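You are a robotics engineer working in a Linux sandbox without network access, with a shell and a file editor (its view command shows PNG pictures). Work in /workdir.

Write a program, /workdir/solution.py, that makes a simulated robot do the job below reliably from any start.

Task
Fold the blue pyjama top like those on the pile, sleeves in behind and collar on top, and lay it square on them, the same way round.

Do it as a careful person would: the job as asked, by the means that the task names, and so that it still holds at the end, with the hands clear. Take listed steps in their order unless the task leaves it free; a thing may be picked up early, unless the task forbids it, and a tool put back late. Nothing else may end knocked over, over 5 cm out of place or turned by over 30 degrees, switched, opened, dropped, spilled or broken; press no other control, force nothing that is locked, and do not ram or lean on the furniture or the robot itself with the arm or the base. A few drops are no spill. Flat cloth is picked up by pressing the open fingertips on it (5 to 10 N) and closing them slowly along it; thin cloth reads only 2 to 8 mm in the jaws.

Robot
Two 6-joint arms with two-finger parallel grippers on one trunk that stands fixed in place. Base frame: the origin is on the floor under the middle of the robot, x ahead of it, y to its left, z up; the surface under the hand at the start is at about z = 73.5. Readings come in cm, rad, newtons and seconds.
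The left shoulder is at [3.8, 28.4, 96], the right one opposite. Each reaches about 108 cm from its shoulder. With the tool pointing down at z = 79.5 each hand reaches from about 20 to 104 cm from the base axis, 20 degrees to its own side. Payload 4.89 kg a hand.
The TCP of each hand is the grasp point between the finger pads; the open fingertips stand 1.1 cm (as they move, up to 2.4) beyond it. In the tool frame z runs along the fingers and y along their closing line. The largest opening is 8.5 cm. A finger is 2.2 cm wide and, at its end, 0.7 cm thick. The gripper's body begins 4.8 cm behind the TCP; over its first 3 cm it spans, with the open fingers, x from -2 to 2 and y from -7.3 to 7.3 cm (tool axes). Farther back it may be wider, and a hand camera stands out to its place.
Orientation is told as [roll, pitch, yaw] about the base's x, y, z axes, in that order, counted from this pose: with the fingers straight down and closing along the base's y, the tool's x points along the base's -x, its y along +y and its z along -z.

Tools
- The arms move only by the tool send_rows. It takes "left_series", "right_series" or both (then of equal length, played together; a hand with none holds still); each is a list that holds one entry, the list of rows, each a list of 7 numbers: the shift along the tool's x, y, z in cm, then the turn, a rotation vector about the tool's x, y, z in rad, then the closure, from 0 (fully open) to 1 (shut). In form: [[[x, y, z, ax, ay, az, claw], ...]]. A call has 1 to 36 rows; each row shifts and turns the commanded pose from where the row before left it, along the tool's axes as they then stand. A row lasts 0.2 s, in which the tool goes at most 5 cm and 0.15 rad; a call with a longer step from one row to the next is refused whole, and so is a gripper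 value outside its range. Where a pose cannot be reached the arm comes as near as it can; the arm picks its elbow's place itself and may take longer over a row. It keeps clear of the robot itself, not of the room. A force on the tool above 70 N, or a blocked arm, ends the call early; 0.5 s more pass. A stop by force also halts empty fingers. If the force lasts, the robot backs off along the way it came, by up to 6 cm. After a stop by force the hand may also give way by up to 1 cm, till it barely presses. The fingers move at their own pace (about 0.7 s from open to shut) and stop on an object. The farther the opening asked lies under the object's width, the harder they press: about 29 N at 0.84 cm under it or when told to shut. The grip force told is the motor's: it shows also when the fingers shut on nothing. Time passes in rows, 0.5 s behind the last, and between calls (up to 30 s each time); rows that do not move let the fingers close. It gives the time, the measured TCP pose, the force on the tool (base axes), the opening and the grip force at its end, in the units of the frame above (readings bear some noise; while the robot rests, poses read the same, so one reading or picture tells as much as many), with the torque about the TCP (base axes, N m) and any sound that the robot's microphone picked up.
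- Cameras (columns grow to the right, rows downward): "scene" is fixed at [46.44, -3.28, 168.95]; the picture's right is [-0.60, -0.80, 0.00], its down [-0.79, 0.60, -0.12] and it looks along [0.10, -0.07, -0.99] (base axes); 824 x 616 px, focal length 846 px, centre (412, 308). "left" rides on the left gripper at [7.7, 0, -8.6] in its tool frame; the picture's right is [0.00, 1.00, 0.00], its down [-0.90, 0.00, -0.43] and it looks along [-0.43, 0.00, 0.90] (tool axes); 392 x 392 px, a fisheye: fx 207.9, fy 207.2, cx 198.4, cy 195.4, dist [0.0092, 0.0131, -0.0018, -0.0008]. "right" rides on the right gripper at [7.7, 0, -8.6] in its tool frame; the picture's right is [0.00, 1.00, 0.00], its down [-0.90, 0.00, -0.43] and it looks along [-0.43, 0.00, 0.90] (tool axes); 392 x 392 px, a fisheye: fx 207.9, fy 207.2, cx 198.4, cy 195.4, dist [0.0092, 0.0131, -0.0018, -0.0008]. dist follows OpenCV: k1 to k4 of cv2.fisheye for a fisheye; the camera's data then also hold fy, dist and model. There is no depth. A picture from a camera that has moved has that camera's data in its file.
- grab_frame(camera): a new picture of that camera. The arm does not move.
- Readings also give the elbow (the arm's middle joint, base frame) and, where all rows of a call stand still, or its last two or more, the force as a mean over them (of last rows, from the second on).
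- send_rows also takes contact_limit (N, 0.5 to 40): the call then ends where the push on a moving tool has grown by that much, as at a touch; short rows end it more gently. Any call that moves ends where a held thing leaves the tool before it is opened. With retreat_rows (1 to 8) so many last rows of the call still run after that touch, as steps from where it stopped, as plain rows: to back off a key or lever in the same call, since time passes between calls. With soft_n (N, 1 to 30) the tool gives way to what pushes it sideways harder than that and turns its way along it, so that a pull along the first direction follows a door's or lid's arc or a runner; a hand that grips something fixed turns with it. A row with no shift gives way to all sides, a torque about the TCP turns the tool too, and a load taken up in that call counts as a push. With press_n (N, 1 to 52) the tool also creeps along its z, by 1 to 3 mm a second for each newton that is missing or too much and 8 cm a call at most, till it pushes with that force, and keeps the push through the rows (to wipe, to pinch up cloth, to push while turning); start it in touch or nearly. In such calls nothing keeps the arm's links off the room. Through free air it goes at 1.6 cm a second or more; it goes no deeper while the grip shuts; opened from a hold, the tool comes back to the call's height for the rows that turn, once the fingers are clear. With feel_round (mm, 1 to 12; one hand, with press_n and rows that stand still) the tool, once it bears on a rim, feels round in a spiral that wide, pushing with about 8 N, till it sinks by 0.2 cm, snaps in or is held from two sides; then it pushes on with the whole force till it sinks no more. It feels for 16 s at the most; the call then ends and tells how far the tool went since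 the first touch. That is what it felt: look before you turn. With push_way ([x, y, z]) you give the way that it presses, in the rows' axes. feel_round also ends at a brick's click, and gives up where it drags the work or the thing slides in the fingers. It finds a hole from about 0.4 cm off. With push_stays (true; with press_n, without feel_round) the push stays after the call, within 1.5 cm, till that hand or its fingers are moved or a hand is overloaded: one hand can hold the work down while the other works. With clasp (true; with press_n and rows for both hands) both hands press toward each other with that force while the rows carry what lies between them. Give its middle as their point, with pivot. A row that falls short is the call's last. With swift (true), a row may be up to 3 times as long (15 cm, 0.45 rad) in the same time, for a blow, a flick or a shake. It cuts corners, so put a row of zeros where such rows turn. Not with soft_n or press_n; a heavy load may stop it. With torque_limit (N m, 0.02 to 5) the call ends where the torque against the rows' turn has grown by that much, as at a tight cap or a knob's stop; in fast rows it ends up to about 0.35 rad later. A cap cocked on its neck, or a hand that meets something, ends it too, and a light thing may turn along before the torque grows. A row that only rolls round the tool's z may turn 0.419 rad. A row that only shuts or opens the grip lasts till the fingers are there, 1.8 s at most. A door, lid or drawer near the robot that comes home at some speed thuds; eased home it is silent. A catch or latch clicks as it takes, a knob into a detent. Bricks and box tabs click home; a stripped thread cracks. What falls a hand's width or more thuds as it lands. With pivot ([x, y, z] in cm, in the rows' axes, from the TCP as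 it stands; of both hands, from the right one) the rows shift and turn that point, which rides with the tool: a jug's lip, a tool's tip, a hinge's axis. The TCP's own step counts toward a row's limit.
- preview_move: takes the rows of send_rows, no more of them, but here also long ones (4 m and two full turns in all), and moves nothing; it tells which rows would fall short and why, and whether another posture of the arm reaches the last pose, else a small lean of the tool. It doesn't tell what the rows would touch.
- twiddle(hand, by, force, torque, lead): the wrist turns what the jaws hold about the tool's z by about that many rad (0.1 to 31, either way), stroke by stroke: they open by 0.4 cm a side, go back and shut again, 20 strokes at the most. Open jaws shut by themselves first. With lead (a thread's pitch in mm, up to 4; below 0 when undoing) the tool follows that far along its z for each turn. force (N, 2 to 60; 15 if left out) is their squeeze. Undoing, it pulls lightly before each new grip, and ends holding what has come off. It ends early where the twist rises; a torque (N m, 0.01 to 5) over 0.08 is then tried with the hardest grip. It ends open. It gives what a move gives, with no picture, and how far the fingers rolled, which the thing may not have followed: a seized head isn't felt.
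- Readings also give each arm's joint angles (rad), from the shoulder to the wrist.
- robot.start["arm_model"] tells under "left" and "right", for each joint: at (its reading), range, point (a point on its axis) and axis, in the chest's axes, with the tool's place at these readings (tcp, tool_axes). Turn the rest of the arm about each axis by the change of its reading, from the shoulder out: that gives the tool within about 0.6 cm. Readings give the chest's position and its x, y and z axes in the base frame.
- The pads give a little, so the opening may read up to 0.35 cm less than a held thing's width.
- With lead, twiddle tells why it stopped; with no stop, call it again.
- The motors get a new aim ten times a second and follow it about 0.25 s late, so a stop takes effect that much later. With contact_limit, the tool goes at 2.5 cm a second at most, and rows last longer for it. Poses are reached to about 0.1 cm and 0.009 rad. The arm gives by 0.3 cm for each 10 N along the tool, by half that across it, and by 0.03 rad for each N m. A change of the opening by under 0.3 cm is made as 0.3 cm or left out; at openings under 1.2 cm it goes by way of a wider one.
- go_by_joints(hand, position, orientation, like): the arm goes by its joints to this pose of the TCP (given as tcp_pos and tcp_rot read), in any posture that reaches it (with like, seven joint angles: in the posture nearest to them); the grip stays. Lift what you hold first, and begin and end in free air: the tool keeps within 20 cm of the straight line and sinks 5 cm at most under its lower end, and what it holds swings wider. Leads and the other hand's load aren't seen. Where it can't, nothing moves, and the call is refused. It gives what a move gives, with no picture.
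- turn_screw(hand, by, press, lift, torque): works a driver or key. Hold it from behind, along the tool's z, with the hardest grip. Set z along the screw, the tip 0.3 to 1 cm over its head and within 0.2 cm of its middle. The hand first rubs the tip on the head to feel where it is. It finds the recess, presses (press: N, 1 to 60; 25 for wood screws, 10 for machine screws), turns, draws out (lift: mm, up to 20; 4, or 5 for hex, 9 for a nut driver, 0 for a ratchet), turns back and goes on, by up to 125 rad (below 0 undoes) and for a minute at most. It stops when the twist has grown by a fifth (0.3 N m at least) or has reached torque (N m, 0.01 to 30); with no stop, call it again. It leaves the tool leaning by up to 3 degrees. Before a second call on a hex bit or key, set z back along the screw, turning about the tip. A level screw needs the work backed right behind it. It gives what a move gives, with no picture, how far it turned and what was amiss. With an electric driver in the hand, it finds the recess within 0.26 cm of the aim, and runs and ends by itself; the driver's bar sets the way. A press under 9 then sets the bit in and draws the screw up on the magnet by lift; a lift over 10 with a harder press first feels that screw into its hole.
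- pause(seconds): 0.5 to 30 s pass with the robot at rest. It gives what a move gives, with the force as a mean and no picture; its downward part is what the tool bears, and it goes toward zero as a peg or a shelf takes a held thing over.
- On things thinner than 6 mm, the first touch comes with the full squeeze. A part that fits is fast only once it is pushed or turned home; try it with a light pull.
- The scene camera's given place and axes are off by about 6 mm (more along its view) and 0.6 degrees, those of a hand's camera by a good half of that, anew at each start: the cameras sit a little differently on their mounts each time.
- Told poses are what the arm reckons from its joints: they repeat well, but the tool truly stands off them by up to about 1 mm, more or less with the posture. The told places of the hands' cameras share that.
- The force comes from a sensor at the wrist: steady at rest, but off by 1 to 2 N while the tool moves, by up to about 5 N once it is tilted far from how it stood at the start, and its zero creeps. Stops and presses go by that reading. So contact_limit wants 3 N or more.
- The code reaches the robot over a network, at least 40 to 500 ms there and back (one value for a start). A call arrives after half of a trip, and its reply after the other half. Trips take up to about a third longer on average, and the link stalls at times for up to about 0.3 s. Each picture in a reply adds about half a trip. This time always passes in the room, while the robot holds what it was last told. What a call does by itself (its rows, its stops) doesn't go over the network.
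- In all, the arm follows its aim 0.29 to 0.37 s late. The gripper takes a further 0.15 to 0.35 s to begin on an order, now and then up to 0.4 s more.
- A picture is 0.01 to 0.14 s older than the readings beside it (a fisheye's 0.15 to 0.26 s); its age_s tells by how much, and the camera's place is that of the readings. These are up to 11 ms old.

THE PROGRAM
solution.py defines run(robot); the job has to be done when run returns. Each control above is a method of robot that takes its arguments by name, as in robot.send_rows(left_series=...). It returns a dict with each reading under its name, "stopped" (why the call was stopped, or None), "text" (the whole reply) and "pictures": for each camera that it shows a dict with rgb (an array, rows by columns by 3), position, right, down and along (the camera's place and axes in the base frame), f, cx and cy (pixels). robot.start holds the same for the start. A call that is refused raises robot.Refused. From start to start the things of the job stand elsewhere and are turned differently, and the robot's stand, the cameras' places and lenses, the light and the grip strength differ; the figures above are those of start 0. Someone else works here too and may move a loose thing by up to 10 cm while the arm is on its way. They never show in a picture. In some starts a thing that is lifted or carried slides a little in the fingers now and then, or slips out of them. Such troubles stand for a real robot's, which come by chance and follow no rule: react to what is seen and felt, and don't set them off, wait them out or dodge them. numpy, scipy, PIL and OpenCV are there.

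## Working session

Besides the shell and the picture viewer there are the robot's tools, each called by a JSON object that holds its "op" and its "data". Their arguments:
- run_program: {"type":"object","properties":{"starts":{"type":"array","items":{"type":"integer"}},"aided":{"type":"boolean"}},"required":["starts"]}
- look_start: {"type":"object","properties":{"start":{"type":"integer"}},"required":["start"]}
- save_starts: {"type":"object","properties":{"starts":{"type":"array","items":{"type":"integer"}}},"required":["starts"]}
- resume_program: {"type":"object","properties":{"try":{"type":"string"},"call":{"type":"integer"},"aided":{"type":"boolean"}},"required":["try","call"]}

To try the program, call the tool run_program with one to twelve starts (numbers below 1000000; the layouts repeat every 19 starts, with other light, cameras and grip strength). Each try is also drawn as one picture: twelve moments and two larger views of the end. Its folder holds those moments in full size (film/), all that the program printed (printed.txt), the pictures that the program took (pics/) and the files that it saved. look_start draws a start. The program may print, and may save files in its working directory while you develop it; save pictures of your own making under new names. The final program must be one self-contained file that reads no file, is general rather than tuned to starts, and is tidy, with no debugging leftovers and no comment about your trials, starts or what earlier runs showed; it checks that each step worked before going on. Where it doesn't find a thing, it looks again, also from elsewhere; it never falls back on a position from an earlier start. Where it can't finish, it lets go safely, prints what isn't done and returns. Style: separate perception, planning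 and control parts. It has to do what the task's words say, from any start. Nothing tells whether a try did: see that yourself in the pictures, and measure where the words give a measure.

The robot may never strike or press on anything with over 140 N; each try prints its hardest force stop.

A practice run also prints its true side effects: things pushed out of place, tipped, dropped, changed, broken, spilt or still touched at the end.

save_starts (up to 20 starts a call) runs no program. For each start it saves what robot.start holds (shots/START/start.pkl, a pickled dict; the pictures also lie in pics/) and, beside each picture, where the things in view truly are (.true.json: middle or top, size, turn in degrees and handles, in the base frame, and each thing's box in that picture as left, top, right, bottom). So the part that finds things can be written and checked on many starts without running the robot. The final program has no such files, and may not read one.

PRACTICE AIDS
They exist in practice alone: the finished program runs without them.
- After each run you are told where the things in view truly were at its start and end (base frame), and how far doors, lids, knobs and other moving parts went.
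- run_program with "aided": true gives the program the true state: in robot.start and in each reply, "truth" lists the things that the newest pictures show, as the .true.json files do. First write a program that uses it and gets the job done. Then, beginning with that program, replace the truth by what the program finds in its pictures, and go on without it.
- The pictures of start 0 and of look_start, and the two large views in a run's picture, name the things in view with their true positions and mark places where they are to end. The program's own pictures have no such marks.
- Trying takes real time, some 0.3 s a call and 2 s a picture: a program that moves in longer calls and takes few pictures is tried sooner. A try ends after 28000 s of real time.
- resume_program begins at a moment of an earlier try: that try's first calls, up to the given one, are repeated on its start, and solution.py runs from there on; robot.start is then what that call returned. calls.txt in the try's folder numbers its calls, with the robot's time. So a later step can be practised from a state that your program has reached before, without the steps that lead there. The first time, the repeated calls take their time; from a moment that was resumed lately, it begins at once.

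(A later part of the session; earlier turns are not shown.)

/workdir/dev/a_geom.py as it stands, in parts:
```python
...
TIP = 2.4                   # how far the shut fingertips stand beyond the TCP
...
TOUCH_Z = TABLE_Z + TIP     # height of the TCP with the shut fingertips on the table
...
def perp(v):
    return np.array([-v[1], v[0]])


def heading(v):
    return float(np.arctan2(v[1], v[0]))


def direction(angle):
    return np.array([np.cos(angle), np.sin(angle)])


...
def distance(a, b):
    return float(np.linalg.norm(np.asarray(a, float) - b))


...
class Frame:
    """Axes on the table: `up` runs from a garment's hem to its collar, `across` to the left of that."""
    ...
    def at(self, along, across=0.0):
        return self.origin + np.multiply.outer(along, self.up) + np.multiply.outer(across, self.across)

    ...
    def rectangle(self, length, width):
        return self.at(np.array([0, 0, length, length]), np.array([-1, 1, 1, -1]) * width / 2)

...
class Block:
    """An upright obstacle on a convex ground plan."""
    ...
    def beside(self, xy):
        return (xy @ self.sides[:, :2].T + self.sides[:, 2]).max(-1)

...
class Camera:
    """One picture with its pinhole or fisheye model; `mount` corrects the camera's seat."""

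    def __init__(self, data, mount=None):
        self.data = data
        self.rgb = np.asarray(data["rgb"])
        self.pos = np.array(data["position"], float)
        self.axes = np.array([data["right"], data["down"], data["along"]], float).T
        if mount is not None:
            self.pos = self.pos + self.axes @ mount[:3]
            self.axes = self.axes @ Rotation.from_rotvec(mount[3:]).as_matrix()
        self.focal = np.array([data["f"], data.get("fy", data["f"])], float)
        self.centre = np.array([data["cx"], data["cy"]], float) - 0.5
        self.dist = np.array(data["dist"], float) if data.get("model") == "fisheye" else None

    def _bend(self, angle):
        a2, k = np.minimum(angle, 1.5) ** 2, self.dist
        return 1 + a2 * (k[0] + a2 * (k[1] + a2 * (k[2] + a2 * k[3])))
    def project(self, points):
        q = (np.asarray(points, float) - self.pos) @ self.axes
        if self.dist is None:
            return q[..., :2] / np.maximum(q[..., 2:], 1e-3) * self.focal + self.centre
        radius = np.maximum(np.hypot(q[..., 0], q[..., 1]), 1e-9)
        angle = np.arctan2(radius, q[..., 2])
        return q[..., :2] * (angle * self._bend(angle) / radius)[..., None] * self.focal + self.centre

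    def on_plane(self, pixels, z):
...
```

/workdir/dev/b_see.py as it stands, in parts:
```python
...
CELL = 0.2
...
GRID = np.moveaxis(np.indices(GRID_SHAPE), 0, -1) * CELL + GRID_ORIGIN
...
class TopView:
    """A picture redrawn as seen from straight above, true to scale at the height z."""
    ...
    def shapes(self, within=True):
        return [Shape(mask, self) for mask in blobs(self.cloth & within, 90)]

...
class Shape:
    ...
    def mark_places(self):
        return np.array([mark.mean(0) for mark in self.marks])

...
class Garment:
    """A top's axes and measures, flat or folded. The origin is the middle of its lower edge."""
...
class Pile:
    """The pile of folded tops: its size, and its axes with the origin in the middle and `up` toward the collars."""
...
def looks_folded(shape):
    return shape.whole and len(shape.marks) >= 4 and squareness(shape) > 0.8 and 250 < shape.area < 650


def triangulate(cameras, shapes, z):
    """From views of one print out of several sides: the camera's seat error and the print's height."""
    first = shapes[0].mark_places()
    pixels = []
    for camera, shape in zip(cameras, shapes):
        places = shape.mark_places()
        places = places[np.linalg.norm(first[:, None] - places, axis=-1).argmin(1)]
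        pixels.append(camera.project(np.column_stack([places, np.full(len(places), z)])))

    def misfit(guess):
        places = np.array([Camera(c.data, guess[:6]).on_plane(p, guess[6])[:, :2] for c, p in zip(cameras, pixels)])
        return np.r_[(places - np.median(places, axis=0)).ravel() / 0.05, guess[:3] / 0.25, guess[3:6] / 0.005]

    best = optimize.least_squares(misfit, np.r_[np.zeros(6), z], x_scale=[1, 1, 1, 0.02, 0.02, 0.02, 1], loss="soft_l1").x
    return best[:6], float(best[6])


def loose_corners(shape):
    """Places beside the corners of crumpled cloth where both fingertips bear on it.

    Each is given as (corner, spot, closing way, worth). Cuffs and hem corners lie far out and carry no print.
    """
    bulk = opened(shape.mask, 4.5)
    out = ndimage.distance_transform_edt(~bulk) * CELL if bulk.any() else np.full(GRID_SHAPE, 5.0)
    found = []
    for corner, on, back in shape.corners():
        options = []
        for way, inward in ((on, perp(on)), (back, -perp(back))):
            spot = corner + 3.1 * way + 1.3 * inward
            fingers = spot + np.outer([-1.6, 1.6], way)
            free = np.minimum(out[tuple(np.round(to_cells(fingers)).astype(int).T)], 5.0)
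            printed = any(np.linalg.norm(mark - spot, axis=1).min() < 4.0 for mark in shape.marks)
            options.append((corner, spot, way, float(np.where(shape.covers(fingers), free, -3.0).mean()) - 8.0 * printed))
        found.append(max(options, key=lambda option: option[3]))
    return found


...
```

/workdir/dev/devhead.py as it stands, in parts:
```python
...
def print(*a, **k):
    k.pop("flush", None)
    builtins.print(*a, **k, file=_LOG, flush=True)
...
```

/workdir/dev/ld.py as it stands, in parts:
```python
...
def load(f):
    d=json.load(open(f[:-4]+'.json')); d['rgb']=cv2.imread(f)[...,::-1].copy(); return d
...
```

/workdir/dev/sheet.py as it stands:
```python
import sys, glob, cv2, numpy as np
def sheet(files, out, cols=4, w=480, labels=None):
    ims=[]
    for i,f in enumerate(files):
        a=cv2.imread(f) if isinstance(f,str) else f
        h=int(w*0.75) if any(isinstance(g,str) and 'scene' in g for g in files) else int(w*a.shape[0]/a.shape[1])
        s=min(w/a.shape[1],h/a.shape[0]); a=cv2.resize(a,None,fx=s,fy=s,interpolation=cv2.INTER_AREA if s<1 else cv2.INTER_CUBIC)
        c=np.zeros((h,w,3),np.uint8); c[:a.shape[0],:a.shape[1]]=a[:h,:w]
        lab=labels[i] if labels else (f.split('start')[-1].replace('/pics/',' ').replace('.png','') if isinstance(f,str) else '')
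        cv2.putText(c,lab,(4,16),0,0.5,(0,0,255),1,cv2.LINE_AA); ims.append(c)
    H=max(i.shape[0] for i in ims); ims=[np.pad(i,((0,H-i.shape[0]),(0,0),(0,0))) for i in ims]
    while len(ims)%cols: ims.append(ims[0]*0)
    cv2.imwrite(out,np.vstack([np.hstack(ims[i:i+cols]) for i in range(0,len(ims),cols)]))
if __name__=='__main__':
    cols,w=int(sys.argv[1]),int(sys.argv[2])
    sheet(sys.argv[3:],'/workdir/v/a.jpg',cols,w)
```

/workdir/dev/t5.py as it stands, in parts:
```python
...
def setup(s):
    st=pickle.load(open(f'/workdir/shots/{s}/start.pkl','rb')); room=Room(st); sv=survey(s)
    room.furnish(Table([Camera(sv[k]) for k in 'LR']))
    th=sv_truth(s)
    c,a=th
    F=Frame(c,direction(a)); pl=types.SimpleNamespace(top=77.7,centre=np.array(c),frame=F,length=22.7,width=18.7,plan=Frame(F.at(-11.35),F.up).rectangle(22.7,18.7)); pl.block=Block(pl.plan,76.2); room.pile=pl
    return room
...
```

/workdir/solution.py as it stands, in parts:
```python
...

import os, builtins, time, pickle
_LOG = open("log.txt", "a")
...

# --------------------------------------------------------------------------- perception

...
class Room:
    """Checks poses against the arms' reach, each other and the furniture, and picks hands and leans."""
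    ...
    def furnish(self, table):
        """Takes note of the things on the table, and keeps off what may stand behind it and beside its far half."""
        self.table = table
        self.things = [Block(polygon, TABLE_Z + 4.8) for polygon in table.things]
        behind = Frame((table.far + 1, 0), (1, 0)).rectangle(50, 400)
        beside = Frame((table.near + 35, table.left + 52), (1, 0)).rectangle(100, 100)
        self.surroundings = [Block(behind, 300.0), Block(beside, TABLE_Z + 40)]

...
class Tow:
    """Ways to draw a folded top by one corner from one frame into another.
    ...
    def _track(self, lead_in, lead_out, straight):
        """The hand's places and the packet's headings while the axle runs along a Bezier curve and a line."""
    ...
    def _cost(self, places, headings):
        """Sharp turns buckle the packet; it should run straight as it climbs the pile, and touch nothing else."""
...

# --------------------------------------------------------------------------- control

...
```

View /workdir/v/a.jpg

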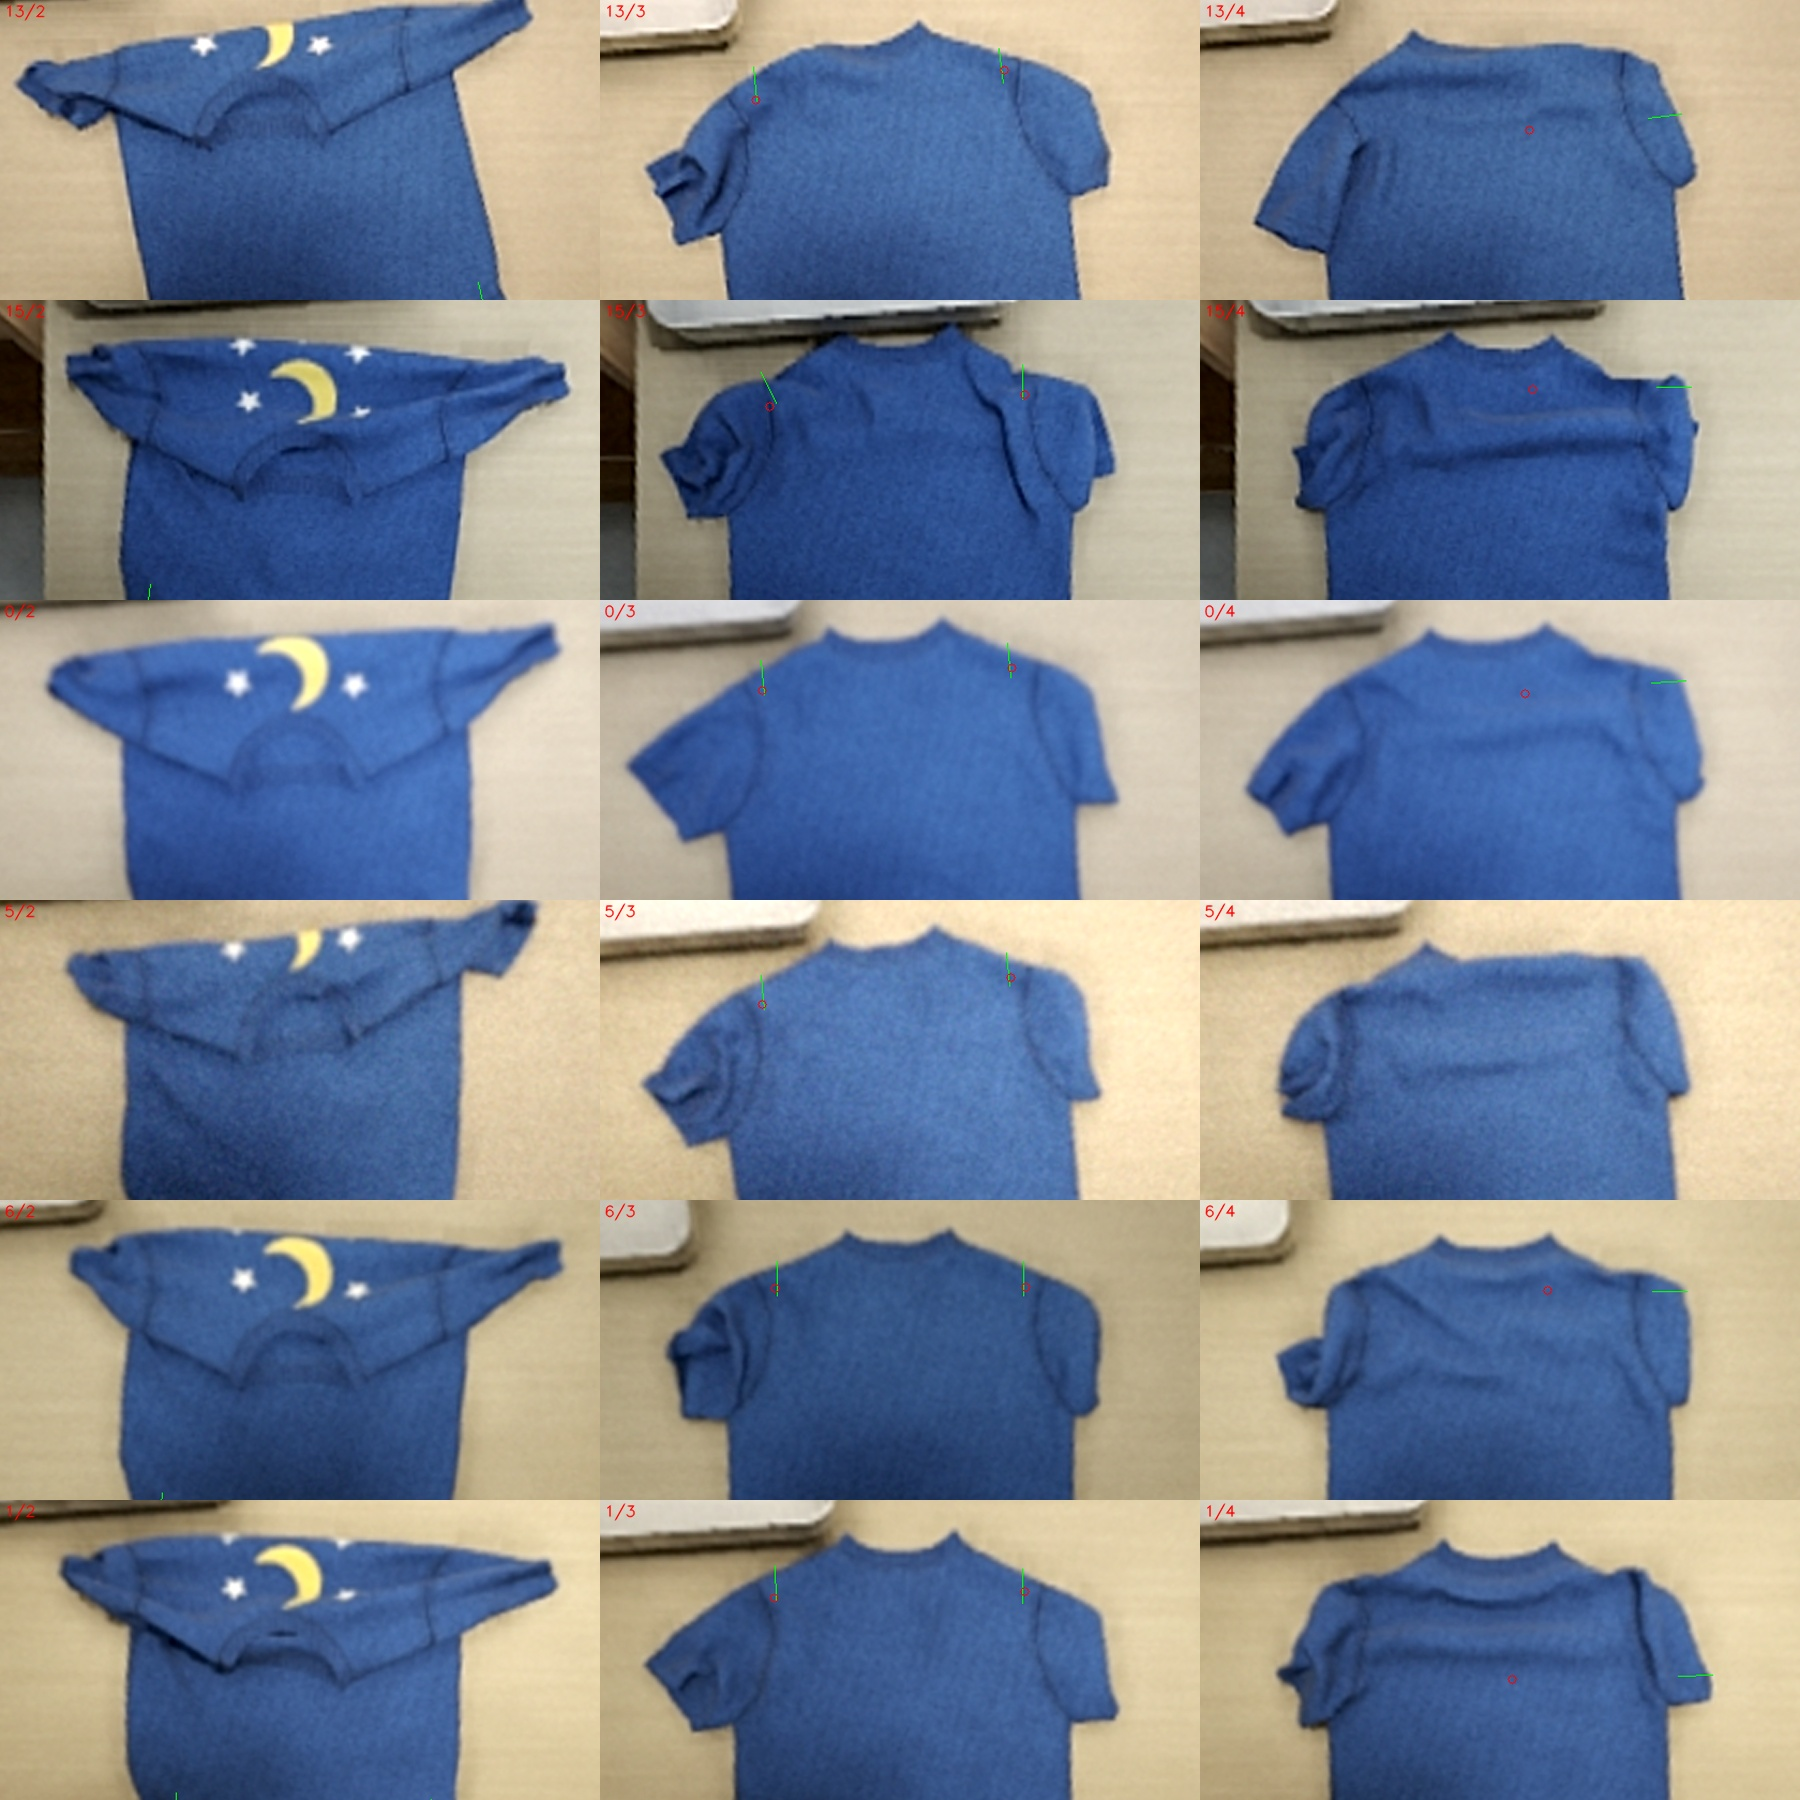

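```bash
cd /workdir/dev; for s in 13 18 2 1 7 15 10 4 5 8 0 6; do echo -n "$s: "; grep -E "^VIEW 1 " ../runs/019_start$s/log.txt | cut -c1-16 | tr '\n' ' '; grep -m1 "^PILE" ../runs/019_start$s/log.txt | cut -c1-55| tr '\n' ' '; grep -E "^SIDE" ../runs/019_start$s/log.txt | awk '{gsub(/[][]/," "); printf "| %s %s %s %s ", $3,$6,$9,$11}'; echo; done
cat > u1.py <<'E'
exec(open('a_geom.py').read()); exec(open('b_see.py').read())
import pickle
np.set_printoptions(precision=1,suppress=True,linewidth=200)
for s in (0,13,15,4,1,5,6,10):
    d=pickle.load(open(f'/workdir/runs/019_start{s}/cam_3.pkl','rb')); v=TopView(Camera(d),73.8); sh=v.shapes()[0]
    sd=(ndimage.distance_transform_edt(sh.mask)-ndimage.distance_transform_edt(~sh.mask))*CELL
    sd-=np.sign(sd)*0.1
    ok=GRID[...,0]>sh.centre[0]-15
    prof=np.array([np.median(v.image[ok&(abs(sd-t)<0.1)],axis=0) for t in (-2.1,-1.1,-.7,-.3,-.1,.1,.3,.7,1.1,2.1)])
    print(s,'f %.1f'%d['f'],'area %.0f'%sh.area,'R',prof[:,0].round(),'B',prof[:,2].round(),'frac',((prof[0,0]-prof[:,0])/(prof[0,0]-prof[-1,0])*10).round())
E
python3 u1.py
```

```text
13: VIEW 1 area 278  PILE [ 50.56 -65.23] -4.0 22.9 x 18.9 top 78.2 [([50.5, | -10.08 -10.02 -8.98 -8.75 | 9.32 10.54 10.72 9.64 
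18: VIEW 1 area 245  PILE [ 69.79 -93.87] 7.1 22.8 x 18.8 top 78.2 [([70.1,  | -9.44 -9.78 -8.7 -8.88 | 9.15 9.78 9.6 8.22 
2: VIEW 1 area 262  PILE [ 49.22 -60.05] 23.1 22.9 x 18.9 top 77.6 [([49.4, | -8.95 -9.28 -8.89 -8.8 | 8.69 9.4 9.71 9.8 
1: VIEW 1 area 256  PILE [ 45.92 -68.74] -8.5 22.6 x 18.7 top 77.4 [([45.9, | -8.48 -8.68 -8.68 -10.08 | 9.37 9.95 10.32 10.17 
7: VIEW 1 area 259  PILE [ 53.95 -78.77] 5.7 22.7 x 18.6 top 77.7 [([53.9,  | -8.99 -10.39 -10.19 -10.38 | 8.87 9.32 8.57 8.74 
15: VIEW 1 area 287  PILE [ 65.43 -72.04] -14.4 23.0 x 19.0 top 78.0 [([65.5 | -9.71 -10.41 -10.11 -10.11 | 9.33 10.19 9.68 9.13 
10: VIEW 1 area 250  PILE [ 41.31 -53.76] -26.5 22.5 x 18.6 top 77.4 [([41.4 | -8.68 -8.76 -8.43 -8.94 | 8.52 9.35 10.18 10.53 
4: VIEW 1 area 264  PILE [ 46.65 -79.77] 30.0 22.7 x 18.8 top 78.1 [([46.7, | -9.69 -10.37 -10.64 -10.09 | 8.41 9.95 10.09 9.78 
5: VIEW 1 area 254  PILE [ 52.95 -62.1 ] 2.4 22.7 x 18.7 top 77.6 [([53.1,  | -9.33 -9.82 -9.08 -8.83 | 8.91 9.04 8.77 8.59 
8: VIEW 1 area 276  PILE [ 54.17 -74.3 ] -31.6 22.9 x 18.9 top 77.8 [([54.3 | -9.48 -9.63 -8.79 -10.43 | 9.36 9.47 8.99 8.2 
0: VIEW 1 area 288  PILE [ 72.01 -53.47] 10.3 22.8 x 18.9 top 78.7 [([72.1, | -10.91 -10.94 -10.2 -9.7 | 9.62 10.01 10.16 9.89 
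6: VIEW 1 area 266  PILE [ 39.97 -66.93] 1.5 22.7 x 18.7 top 77.6 [([39.9,  | -9.44 -9.83 -9.42 -9.21 | 9.02 9.21 9.4 9.59 
0 f 207.9 area 1458 R [160. 156. 152. 126.  98.  69.  55.  49.  48.  48.] B [135. 132. 133. 130. 123. 116. 119. 126. 127. 129.] frac [ 0.  0.  1.  3.  6.  8.  9. 10. 10. 10.]
13 f 207.9 area 1394 R [182. 177. 177. 141.  86.  57.  55.  56.  54.  53.] B [132. 128. 133. 131. 107. 103. 115. 122. 122. 121.] frac [ 0.  0.  0.  3.  7. 10. 10. 10. 10. 10.]
15 f 207.9 area 1373 R [122. 116. 115. 103.  74.  41.  34.  36.  35.  36.] B [ 98.  92.  94.  99.  88.  80.  87.  97.  98. 103.] frac [ 0.  1.  1.  2.  6.  9. 10. 10. 10. 10.]
4 f 207.9 area 1367 R [174. 166. 160. 116.  75.  54.  53.  52.  52.  52.] B [118. 112. 119. 106.  92.  95. 104. 110. 110. 113.] frac [ 0.  1.  1.  5.  8. 10. 10. 10. 10. 10.]
1 f 207.9 area 1341 R [159. 157. 155. 112.  73.  50.  47.  47.  47.  47.] B [111. 110. 114. 104.  89.  89.  98. 105. 104. 107.] frac [ 0.  0.  0.  4.  8. 10. 10. 10. 10. 10.]
5 f 207.9 area 1338 R [191. 189. 178. 129.  94.  70.  63.  62.  61.  61.] B [138. 138. 141. 128. 119. 119. 125. 132. 132. 134.] frac [ 0.  0.  1.  5.  7.  9. 10. 10. 10. 10.]
6 f 207.9 area 1350 R [145. 139. 136.  97.  65.  45.  40.  41.  40.  38.] B [105.  99. 103.  92.  82.  81.  87.  94.  94.  91.] frac [ 0.  1.  1.  4.  7.  9. 10. 10. 10. 10.]
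10 f 207.9 area 1308 R [182. 178. 167. 120.  90.  68.  60.  58.  58.  57.] B [136. 133. 136. 123. 116. 114. 116. 123. 124. 124.] frac [ 0.  0.  1.  5.  7.  9. 10. 10. 10. 10.]
```

```bash
cd /workdir/dev; ls ../runs/019_start0/pics | grep png | head -14 | tr '\n' ' '; python3 - <<'E'
s=open('a_geom.py').read()
def rep(a,b):
    global s
    assert s.count(a)==1,(s.count(a),a)
    s=s.replace(a,b)
rep('''`mount` corrects the camera's seat."""''','''`mount` corrects its place, its aim and its focal length."""''')
rep('''        if mount is not None:
            self.pos = self.pos + self.axes @ mount[:3]
            self.axes = self.axes @ Rotation.from_rotvec(mount[3:]).as_matrix()
        self.focal = np.array([data["f"], data.get("fy", data["f"])], float)
''','''        self.focal = np.array([data["f"], data.get("fy", data["f"])], float)
        if mount is not None:
            self.pos = self.pos + self.axes @ mount[:3]
            self.axes = self.axes @ Rotation.from_rotvec(mount[3:6]).as_matrix()
            self.focal *= 1 + mount[6]
''')
open('a_geom.py','w').write(s)
s=open('b_see.py').read()
i=s.index('def triangulate('); j=s.index('def loose_corners')
s=s[:i]+'''def triangulate(cameras, shapes, z):
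    """From views of one print out of several sides and heights: the camera's errors and the print's height."""
    first = shapes[0].mark_places()
    pixels = []
    for camera, shape in zip(cameras, shapes):
        places = shape.mark_places()
        places = places[np.linalg.norm(first[:, None] - places, axis=-1).argmin(1)]
        pixels.append(camera.project(np.column_stack([places, np.full(len(places), z)])))
    likely = np.array([0.25, 0.25, 0.25, 0.006, 0.006, 0.006, 0.02])

    def misfit(guess):
        places = np.array([Camera(c.data, guess[:7] * likely).on_plane(p, guess[7])[:, :2] for c, p in zip(cameras, pixels)])
        return np.r_[(places - np.median(places, axis=0)).ravel() / 0.05, guess[:7]]

    best = optimize.least_squares(misfit, np.r_[np.zeros(7), z], loss="soft_l1").x
    return best[:7] * likely, float(best[7])


'''+s[j:]
open('b_see.py','w').write(s)
E
cat > u2.py <<'E'
exec(open('a_geom.py').read()); exec(open('b_see.py').read())
import pickle; from ld import *
np.set_printoptions(precision=3,suppress=True,linewidth=200)
P={0:(72,-54,10),1:(46,-69,-9),2:(49,-60,23),4:(47,-80,30),5:(53,-62,3),6:(40,-67,2),7:(54,-79,6),8:(54,-74,-30),10:(41,-54,-27),13:(50,-65,-4),15:(65,-72,-15),18:(70,-94,8)}
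for s in P:
    fs=[f for f in sorted(glob.glob(f'/workdir/runs/019_start{s}/pics/*right.png'))][:9]
    cams,shs=[],[]
    for f in fs:
        c=Camera(load(f)); v=TopView(c,76.9); x=[q for q in v.shapes() if looks_folded(q) and distance(q.centre,P[s][:2])<5 and len(q.marks)>=5]
        if x: cams.append(c); shs.append(x[0])
    k=np.argsort([c.pos[2] for c in cams]); cams=[cams[i] for i in k]; shs=[shs[i] for i in k]
    m,z=triangulate(cams,shs,76.9)
    d=pickle.load(open(f'/workdir/runs/019_start{s}/cam_1.pkl','rb')); a=TopView(Camera(d,m),73.8).shapes(); a=min(a,key=lambda q:distance(q.centre,np.array(d['position'][:2])))
    d=pickle.load(open(f'/workdir/runs/019_start{s}/cam_3.pkl','rb')); b=TopView(Camera(d,m),73.8).shapes()[0]; g=Garment(b,np.array([1.,0]),22)
    pl=Pile(min(TopView(Camera(cams[0].data,m),z).shapes(),key=lambda q:distance(q.centre,P[s][:2])),z+.8)
    print(s,[round(c.pos[2]) for c in cams],m,'z %.2f heap %.0f flat %.0f L %.1f w %.1f pile %.1f %.1f'%(z,a.area,b.area,g.length,g.width,pl.length,pl.width))
E
python3 u2.py
```

```text
000_left.png 000_right.png 000_scene.png 002_left.png 003_right.png 006_right.png 008_right.png 011_right.png 013_right.png 016_right.png 019_right.png 022_right.png 043_right.png 046_right.png 0 [113, 113, 113, 113, 122, 130] [ 0.109  0.355  0.108 -0.009  0.008  0.002 -0.007] z 78.23 heap 291 flat 1484 L 44.6 w 32.1 pile 22.7 19.0
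1 [113, 113, 113, 113, 113, 130] [-0.005 -0.369 -0.109 -0.004 -0.004 -0.002  0.002] z 76.60 heap 254 flat 1332 L 42.3 w 30.6 pile 22.5 19.0
2 [113, 113, 113, 113, 115, 130] [ 0.522 -0.089 -0.043 -0.007 -0.003  0.002 -0.004] z 77.09 heap 268 flat 1320 L 42.5 w 31.0 pile 23.0 18.7
4 [113, 113, 113, 113, 130] [ 0.139 -0.026 -0.026 -0.001  0.004  0.004 -0.001] z 77.55 heap 270 flat 1373 L 42.6 w 31.6 pile 22.6 18.7
5 [113, 113, 113, 113, 117, 130] [-0.127 -0.127 -0.055 -0.008  0.004  0.007  0.001] z 77.08 heap 254 flat 1338 L 42.0 w 31.0 pile 22.6 18.5
6 [113, 113, 113, 113, 130] [ 0.036  0.106  0.026 -0.001 -0.    -0.    -0.003] z 77.12 heap 264 flat 1359 L 42.6 w 31.6 pile 22.5 18.9
7 [113, 113, 113, 113, 130] [-0.324  0.046  0.022  0.002  0.     0.     0.002] z 77.04 heap 262 flat 1343 L 41.9 w 30.5 pile 22.5 18.9
8 [113, 113, 113, 113, 130] [ 0.02  -0.201 -0.064  0.001  0.001 -0.004 -0.   ] z 77.08 heap 275 flat 1363 L 42.6 w 31.2 pile 22.6 18.9
10 [113, 113, 113, 113, 119, 122, 130] [ 0.241 -0.366 -0.123 -0.007  0.002 -0.002 -0.002] z 76.63 heap 251 flat 1312 L 41.9 w 31.0 pile 22.4 18.9
13 [113, 113, 113, 113, 130] [-0.099  0.12   0.054 -0.002 -0.001 -0.003  0.008] z 77.31 heap 273 flat 1372 L 42.7 w 31.9 pile 22.7 18.7
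15 [113, 113, 113, 113, 130] [-0.013 -0.345 -0.106  0.002  0.003 -0.002 -0.002] z 77.30 heap 288 flat 1377 L 43.7 w 31.6 pile 23.1 19.0
18 [111, 111, 112, 114, 130] [ 0.004  0.018 -0.013  0.     0.001 -0.006 -0.002] z 77.38 heap 246 flat 1330 L 42.7 w 31.3 pile 22.8 18.8
```

```bash
cd /workdir/dev; cat > u3.py <<'E'
# u3.py RUN "starts" : strip / packet / first placement
import cv2,numpy as np,sys,re
from sheet import sheet
run=sys.argv[1]; ims,labs=[],[]
for s in sys.argv[2].split():
    v=0; got={}
    for l in open(f'/workdir/runs/{run}_start{s}/log.txt'):
        if l.startswith('VIEW'): v=int(l.split()[1])
        for k in ('STRIP','PACKET'):
            if l.startswith(k): got[k]=v
        if l.startswith('STACK'): got.setdefault('STACK',v)
    for k,c in (('STRIP',85),('PACKET',160),('STACK',160)):
        a=cv2.imread(f'/workdir/runs/{run}_start{s}/o_{got[k]}.png')[c:-c,c:-c] if k in got else np.zeros((99,99,3),np.uint8)
        a=np.clip((a/np.percentile(a,90).clip(1))**0.85*250,0,255).astype(np.uint8)
        ims.append(a); labs.append(f'{s}/{got.get(k)}')
sheet(ims,'/workdir/v/a.jpg',int(sys.argv[3]) if len(sys.argv)>3 else 9,int(sys.argv[4]) if len(sys.argv)>4 else 215,labs)
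E
python3 u3.py 019 "13 18 2 1 7 15 10 4 5 8 0 6"; for s in 18 7; do awk '/^STRIP/{p=1} p{print} /^STACK/{if(p)exit}' ../runs/019_start$s/log.txt | grep -E "mv" | cut -c1-230 | sed -n '2,9p;11,20p'; done
```

```text
  mv t=187.0 w=910 n=4  | l [ 74.36 -10.19  76.54  -1.06  -0.08   0.3 ] g3.16 F[-0.3, -1.1, 1.2] | r [ 75.68 -26.96  76.42   1.63   0.09   0.01] g3.2 F[0.0, 0.2, 1.1] 
  mv t=188.4 w=924 n=3 {'press_n': 7.0} | l [ 74.42 -10.29  76.19  -1.05  -0.08   0.3 ] g3.2 F[-1.8, 2.0, 7.0] | r [ 75.7  -26.98  76.2    1.63   0.09   0.01] g3.2 F[-0.1, 0.0, 4.4] 
  mv t=189.7 w=942 n=3 {'press_n': 7.0} | l [ 74.42 -10.29  76.19  -1.05  -0.08   0.3 ] g3.2 F[-1.6, 1.6, 6.8] | r [ 75.69 -26.99  76.17   1.63   0.09   0.01] g3.2 F[-0.1, 0.6, 8.2] 
  mv t=191.5 w=964 n=2 {'press_n': 7.0} | l [ 73.01 -11.25  76.24  -1.05  -0.08   0.3 ] g0.56 F[-0.3, -1.1, 5.7] | r [ 74.08 -27.08  76.35   1.63   0.09   0.01] g0.36 F[-1.4, -0.4, 9.1] 
  mv t=196.2 w=1018 n=19  | l [ 39.08 -13.22  77.45  -1.06  -0.7   -0.04] g0.36 F[3.3, -2.4, 1.0] | r [ 41.3  -29.5   77.5    1.64  -0.25   0.  ] g0.28 F[0.3, 0.4, 0.3] 
  mv t=197.3 w=1031 n=2  | l [ 38.56 -13.22  77.44  -1.06  -0.7   -0.04] g1.84 F[2.9, -2.8, 0.6] | r [ 40.73 -29.49  77.48   1.64  -0.25   0.  ] g1.8 F[0.3, 0.2, 0.2] 
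  mv t=198.6 w=1042 n=3  | l [ 35.21 -13.47  80.09  -1.06  -0.7   -0.04] g1.84 F[2.9, -2.4, -0.1] | r [ 38.82 -29.64  80.88   1.64  -0.25   0.  ] g1.8 F[-0.2, 0.1, -0.5] 
  mv t=203.0 w=1049 n=18  | l [ 37.89  39.87 113.73  -0.    -0.    -0.  ] g8.52 F[0.2, -0.6, 0.6] | r [ 53.19 -20.97 103.45  -0.     0.    -0.  ] g8.52 F[-0.2, -0.3, -0.5] 
  mv t=214.5 w=1064 n=22  | l [ 37.89  40.03 113.53  -0.    -0.    -0.  ] g8.52 F[0.7, -0.7, 0.9] | r [ 57.68 -11.58  83.38  -0.79   0.    -0.  ] g4.4 F[-0.2, 0.0, 0.4] 
  mv t=216.1 w=1072 n=3  | r [ 58.17 -11.53  76.57  -0.8   -0.    -0.  ] g4.44 F[-0.6, -0.1, 5.7] 
  mv t=217.4 w=1090 n=3 {'press_n': 7.0} | r [ 58.17 -11.54  76.53  -0.8   -0.    -0.  ] g4.44 F[-0.7, 0.2, 5.9] 
  mv t=221.2 w=1142 n=2 {'press_n': 7.0} | r [ 58.16 -11.55  76.69  -0.79  -0.     0.  ] g0.72 F[-0.4, -1.1, 6.8] 
  mv t=229.1 w=1238 n=36  | r [ 82.24 -86.12  90.49  -3.    -0.18  -0.19] g0.64 F[-0.3, -0.3, -0.2] 
  mv t=232.3 w=1281 n=12  | r [  60.28 -102.85   82.02   -3.91   -0.41   -0.43] g0.6 F[-0.2, -0.2, -0.1] 
  mv t=233.4 w=1295 n=2  | r [  59.5  -103.19   82.03   -3.91   -0.41   -0.43] g2.4 F[-0.2, -0.3, 0.0] 
  mv t=234.7 w=1306 n=3  | r [  57.38 -105.08   84.89   -3.91   -0.41   -0.43] g2.4 F[-0.9, 0.1, -0.3] 
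  mv t=242.3 w=1315 n=34  | l [ 37.89  40.04 113.54   0.     0.    -0.  ] g8.52 F[0.6, -0.4, 0.5] | r [ 70.42 -91.12 107.49   0.    -0.26   0.2 ] g8.52 F[-0.2, 1.2, -0.4] 
  mv t=147.0 w=712 n=3  | l [ 68.3  -13.67  76.39  -2.48   0.04  -0.04] g3.24 F[0.5, 0.3, 0.8] | r [ 68.07 -28.03  76.44   1.57   0.09   0.  ] g3.21 F[0.0, 0.5, 1.4] 
  mv t=148.3 w=726 n=3 {'press_n': 7.0} | l [ 68.32 -13.64  76.26  -2.48   0.03  -0.04] g3.24 F[-1.1, -0.2, 6.9] | r [ 68.05 -28.    76.13   1.57   0.09   0.  ] g3.21 F[-0.4, 0.0, 3.2] 
  mv t=149.7 w=741 n=3 {'press_n': 7.0} | l [ 68.32 -13.64  76.25  -2.48   0.03  -0.04] g3.24 F[-0.9, -0.2, 6.8] | r [ 68.08 -28.    76.09   1.57   0.09   0.  ] g3.24 F[-0.3, 0.1, 6.2] 
  mv t=152.1 w=771 n=2 {'press_n': 7.0} | l [ 67.33 -12.41  76.29  -2.48   0.03  -0.04] g0.51 F[-0.4, -0.7, 8.8] | r [ 66.46 -27.9   76.27   1.57   0.09  -0.  ] g0.35 F[-1.4, 2.7, 9.6] 
  mv t=156.4 w=825 n=18  | l [ 29.01 -11.83  77.57  -2.47  -0.7    0.  ] g0.27 F[0.4, -3.4, 0.1] | r [ 31.33 -27.54  77.63   1.56  -0.     0.25] g0.32 F[0.1, 3.1, 3.0] 
  mv t=157.5 w=841 n=2  | l [ 28.33 -11.84  77.46  -2.47  -0.7   -0.  ] g1.81 F[-0.7, 0.4, -0.8] | r [ 30.72 -27.55  77.49   1.56  -0.     0.26] g1.84 F[0.2, -0.7, 0.8] 
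  mv t=158.9 w=855 n=3  | l [ 25.21 -11.79  80.25  -2.47  -0.7    0.  ] g1.81 F[-0.2, -0.1, -0.7] | r [ 29.83 -26.55  81.28   1.57   0.     0.25] g1.84 F[0.1, -0.5, 0.5] 
  mv t=164.7 w=868 n=25  | l [ 38.02  40.09 113.35   0.    -0.     0.  ] g8.53 F[0.2, -0.6, 0.2] | r [ 44.55 -19.96 103.47   0.     0.     0.  ] g8.53 F[-0.3, -1.0, -0.2] 
  mv t=174.4 w=880 n=19  | l [ 38.    39.94 113.55  -0.     0.     0.  ] g8.53 F[0.1, -0.3, 0.0] | r [ 47.12 -12.05  83.33  -0.9    0.     0.  ] g4.51 F[-0.4, -0.8, 0.4] 
  mv t=175.9 w=889 n=3  | r [ 47.02 -12.05  76.49  -0.9   -0.     0.01] g4.56 F[0.2, -0.4, 4.1] 
  mv t=177.2 w=901 n=3 {'press_n': 7.0} | r [ 47.07 -12.04  76.43  -0.9    0.     0.01] g4.56 F[-0.3, -0.2, 7.0] 
  mv t=179.0 w=923 n=2 {'press_n': 7.0} | r [ 47.04 -12.06  76.65  -0.9   -0.    -0.  ] g0.68 F[-0.8, -2.2, 8.0] 
  mv t=186.9 w=1020 n=36  | r [ 56.13 -81.1   88.66  -3.64  -0.29  -0.52] g0.59 F[-1.3, 0.8, -1.5] 
  mv t=188.5 w=1042 n=4  | r [ 44.57 -87.39  81.42  -3.92  -0.42  -0.44] g0.59 F[-0.7, -0.1, -1.4] 
  mv t=190.3 w=1058 n=2  | r [ 43.85 -87.76  81.42  -3.92  -0.42  -0.43] g2.4 F[-0.6, -0.2, -1.2] 
  mv t=191.7 w=1066 n=3  | r [ 41.69 -89.88  84.23  -3.92  -0.42  -0.43] g2.4 F[-1.2, 0.1, -1.2] 
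  mv t=199.2 w=1074 n=34  | l [ 38.03  39.94 113.55   0.    -0.     0.  ] g8.53 F[-0.3, -0.4, -0.6] | r [ 58.02 -78.74 107.6   -0.    -0.     0.  ] g8.32 F[-0.2, -0.1, 0.3] 
```

View /workdir/v/a.jpg

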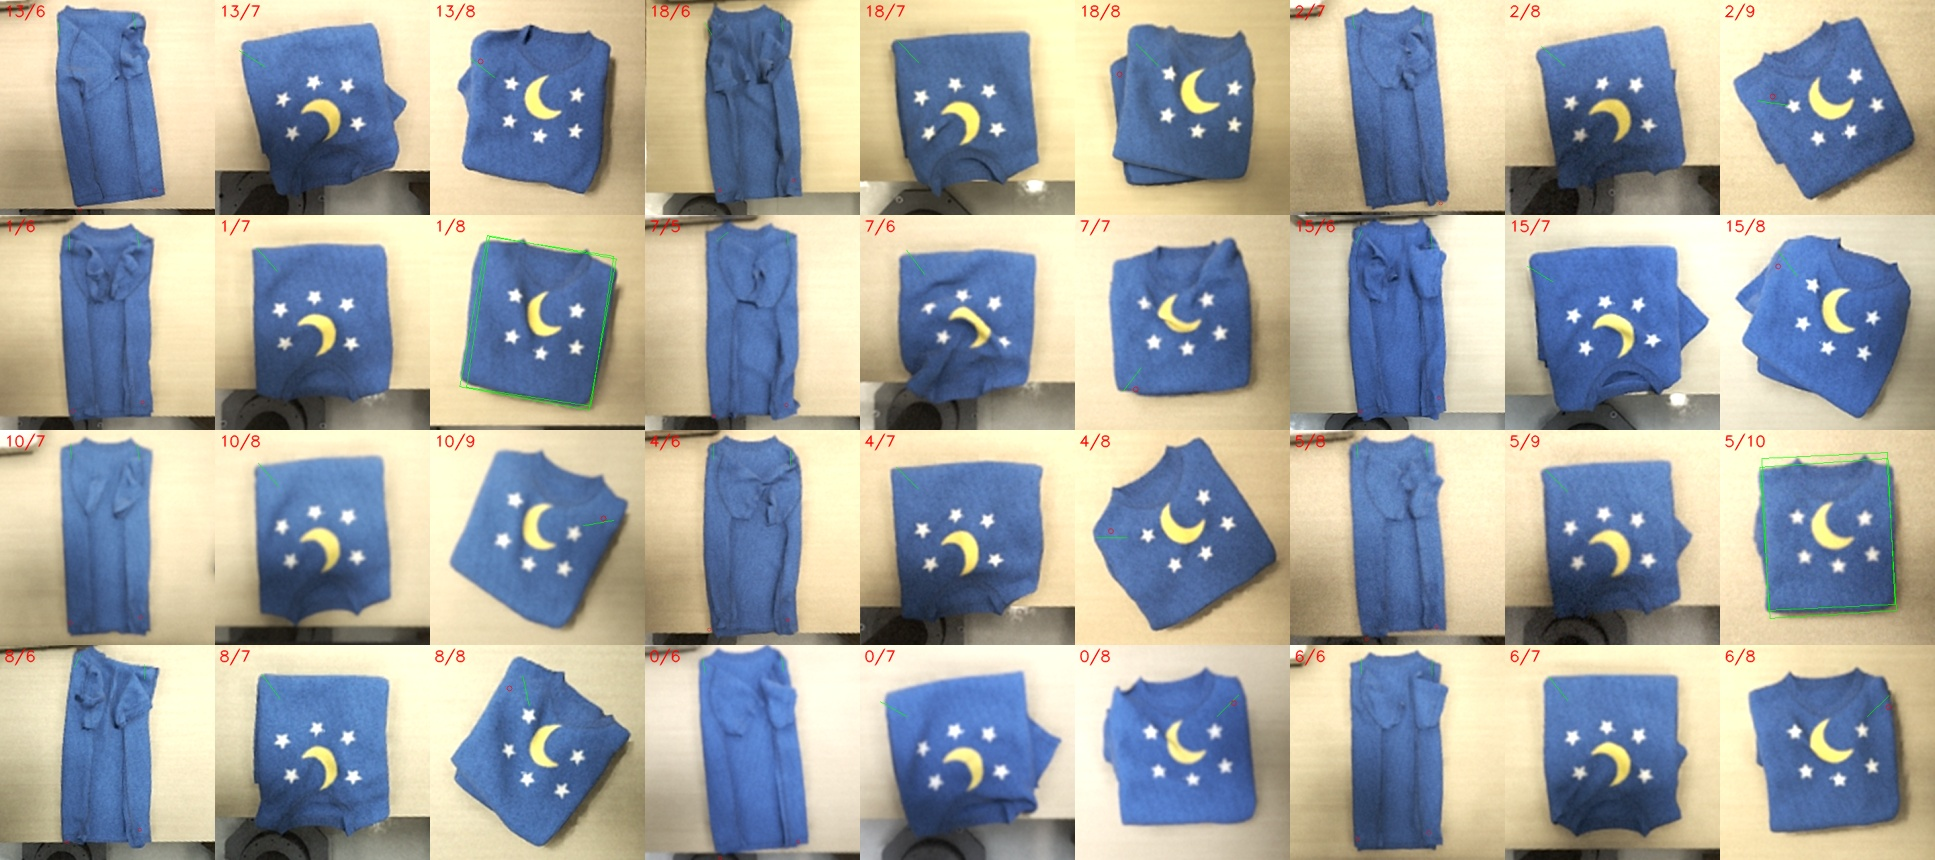

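```bash
cd /workdir/dev
head -c 600 ../runs/019_start18/calls.txt; ls ../runs/019_start18 | head -50 | tr '\n' ' '; grep -E "^(SITE|PILE|PACKET|TOW)" ../runs/019_start18/log.txt | cut -c1-200
```

```text
1 2.5 s send_rows
2 2.6 s grab_frame
3 2.8 s grab_frame
4 7.0 s send_rows
5 7.1 s grab_frame
6 7.2 s grab_frame
7 12.8 s send_rows
8 12.9 s grab_frame
9 16.7 s send_rows
10 16.8 s grab_frame
11 23.3 s send_rows
12 23.4 s grab_frame
13 28.2 s send_rows
14 28.3 s grab_frame
15 32.6 s send_rows
16 32.7 s grab_frame
17 38.8 s send_rows
18 38.9 s grab_frame
19 47.2 s send_rows
20 47.3 s grab_frame
21 48.8 s send_rows
22 50.1 s send_rows
23 51.5 s send_rows
24 57.4 s send_rows
25 61.0 s send_rows
26 61.9 s send_rows
27 62.8 s send_rows
28 63.8 s send_rows
29 64.7 s send_rows
30 65.6 s send_rows
31 6calls.txt cam_1.pkl cam_10.pkl cam_2.pkl cam_3.pkl cam_4.pkl cam_5.pkl cam_6.pkl cam_7.pkl cam_8.pkl cam_9.pkl film film.png log.txt o_1.png o_10.png o_2.png o_3.png o_4.png o_5.png o_6.png o_7.png o_8.png o_9.png o_end.png pics printed.txt solution.py PILE [ 69.79 -93.87] 7.1 22.8 x 18.8 top 78.2 [([70.1, -94.0, 76.6], -82.0), ([70.1, -93.2, 74.5], -85.0)]
SITE [ 37.8 -22. ] 0.0 table [ 38.8 108.4   3. ] [(array([ 80.4, -32.8]), array([106.2,   0.8]))]
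PACKET [ 60.46 -19.1 ] -3.05 L 22.9 w 19.5 marks [10.71 -1.04] []
PILE [ 69.8  -93.86] 7.1 22.8 x 18.8 top 78.2 [([70.1, -94.0, 76.6], -82.0), ([70.1, -93.2, 74.5], -85.0)]
TOW cost 28.64 n 111
```

```bash
cd /workdir/dev; cat > u4.py <<'E'
import re,pickle,types,sys
src=open('/workdir/runs/019_start18/solution.py').read()
src=src[:src.index('import os, builtins')]+src[src.index('# --------------------------------------------------------------------------- perception'):src.index('# --------------------------------------------------------------------------- control')]
exec(src.replace('print(','(lambda *a:0)('))
num=lambda l:[float(x) for x in re.findall(r'-?\d+\.?\d*',l)]
out={}
for s in (13,18,2,1,7,15,10,4,5,8,0,6):
    L=open(f'/workdir/runs/019_start{s}/log.txt').read().split('\n'); g=lambda k:[num(l) for l in L if l.startswith(k)]
    si,pi,pk,tw,st=g('SITE')[0],g('PILE')[-1],g('PACKET')[0],g('TOW')[0],g('STACK')[0]
    room=Room(pickle.load(open(f'/workdir/shots/{s}/start.pkl','rb')))
    x0,y0,x1,y1=si[6:10]
    room.furnish(types.SimpleNamespace(near=si[3],far=si[4],left=si[5],things=[np.array([(x0+2,y0),(x1,y0),(x1,y1),(x0,y1)])]))
    F=Frame(pi[:2],direction(np.radians(pi[2]))); plan=Frame(F.at(-pi[3]/2),F.up).rectangle(pi[3],pi[4])
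    room.pile=types.SimpleNamespace(top=pi[5],block=Block(plan,pi[5]-1.5))
    p=types.SimpleNamespace(length=pk[3],width=pk[4]); fr=Frame(pk[:2],direction(pk[2])); goal=Frame(F.at(-p.length/2),F.up)
    t=Tow(room,p,fr,goal); leads=(6,11,17,24,32,42)
    tr=sorted([t._track(*k) for k in itertools.product(leads,leads,(3,8,14,21))],key=lambda k:t._cost(*k))
    pl,hd=next(k for k in tr if len(k[0])==tw[1])
    h=np.interp(room.pile.block.beside(pl),(4,12),(pi[5]+TIP+10.5,TOUCH_Z+1.5)); h=np.minimum(h,pi[5]+TIP+1.2+0.62*np.arange(len(pl))[::-1])
    picks=np.linspace(0,len(pl)-1,len(pl)//6+2).astype(int)
    P=np.column_stack([np.interp(np.arange(len(pl)),picks,c[picks]) for c in (*pl.T,h)])
    print(s,tw,'%.2f'%t._cost(pl,hd),'lever %.1f'%np.degrees(heading(-t.lever)),'raised from',len(pl)-np.argmax(h>85),st[5:8])
    out[s]=dict(P=P,h0=hd[0],h1=hd[-1],turn=st[7],off=st[5:7],plan=plan,top=pi[5],bar=t.bar,lever=t.lever,hd=hd)
pickle.dump(out,open('/tmp/tows.pkl','wb'))
E
python3 u4.py; cat > u5.py <<'E'
exec(open('a_geom.py').read()); import pickle
np.set_printoptions(precision=2,suppress=True,linewidth=200)
D=pickle.load(open('/tmp/tows.pkl','rb'))
def sim(d,b0,k,off,mode):
    P=d['P']; a=d['h0']; B=Block(d['plan'],0)
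    for p,q in zip(P,P[1:]):
        h=p[2]-TOUCH_Z
        if mode: h-=4.2*np.clip(0.5-B.beside(p[:2]-14*direction(a))/10,0,1)
        bar=b0*(1-k*(h/15)**2)
        a+=(q-p)[:2]@perp(direction(a))/bar
    return np.degrees(a-d['h1'])+off
y=np.array([d['turn'] for d in D.values()]); print(list(D),y)
for mode in (0,1):
  for use in ('all','no18'):
    w=np.array([use=='all' or s!=18 for s in D])
    f=lambda x:np.array([sim(d,*x,mode) for d in D.values()])-y
    r=optimize.least_squares(lambda x:f(x)*w,[18,0.2,3]); print(mode,use,r.x,f(r.x),'rms %.2f'%np.sqrt((f(r.x)**2)[w].mean()))
E
python3 u5.py
```

```text
13 [6.39, 112.0] 6.38 lever 39.9 raised from 34 [-1.21, -0.06, 1.9]
18 [28.64, 111.0] 29.63 lever 39.1 raised from 41 [1.0, -3.03, -15.7]
2 [7.84, 92.0] 7.78 lever 40.1 raised from 33 [-1.47, 0.25, 3.4]
1 [6.61, 107.0] 7.53 lever 39.1 raised from 33 [-0.21, 0.28, -1.7]
7 [10.37, 99.0] 10.96 lever 39.8 raised from 37 [0.71, -0.96, -4.0]
15 [44.12, 111.0] 46.51 lever 42.2 raised from 44 [0.27, -1.06, -5.0]
10 [13.39, 108.0] 13.39 lever 37.0 raised from 31 [-0.39, 0.74, -1.9]
4 [5.17, 96.0] 5.72 lever 42.2 raised from 36 [-1.16, 0.6, 3.5]
5 [6.48, 96.0] 6.51 lever 38.4 raised from 33 [-1.07, 0.02, 1.0]
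8 [16.24, 118.0] 16.25 lever 37.7 raised from 32 [0.25, -1.38, -7.9]
0 [13.17, 95.0] 16.80 lever 41.9 raised from 42 [-1.17, 0.43, 1.1]
6 [4.84, 114.0] 5.31 lever 38.0 raised from 34 [-0.69, 0.81, 4.0]
[13, 18, 2, 1, 7, 15, 10, 4, 5, 8, 0, 6] [  1.9 -15.7   3.4  -1.7  -4.   -5.   -1.9   3.5   1.   -7.9   1.1   4. ]
0 all [  0.29 -77.47   5.82] [ 0.52  9.25 -0.82  4.38 -0.18 -3.5  -2.69  0.27 -2.67  1.96 -5.85 -0.67] rms 3.77
0 no18 [  0.28 -92.28   5.97] [ 0.61 12.65 -1.44  4.22  1.61  0.71 -2.26 -0.07 -2.2   3.05 -3.04 -1.19] rms 2.20
1 all [  1.13 -50.1    4.24] [ 1.69  8.46 -0.49  5.47 -1.64 -3.3  -2.82 -0.6  -3.59  2.17 -4.52 -0.91] rms 3.71
1 no18 [13.13 -0.24  5.14] [-0.83 12.98 -1.16  2.7   3.08 -1.15 -0.5  -0.15 -1.02  5.04 -4.77 -1.24] rms 2.54
```

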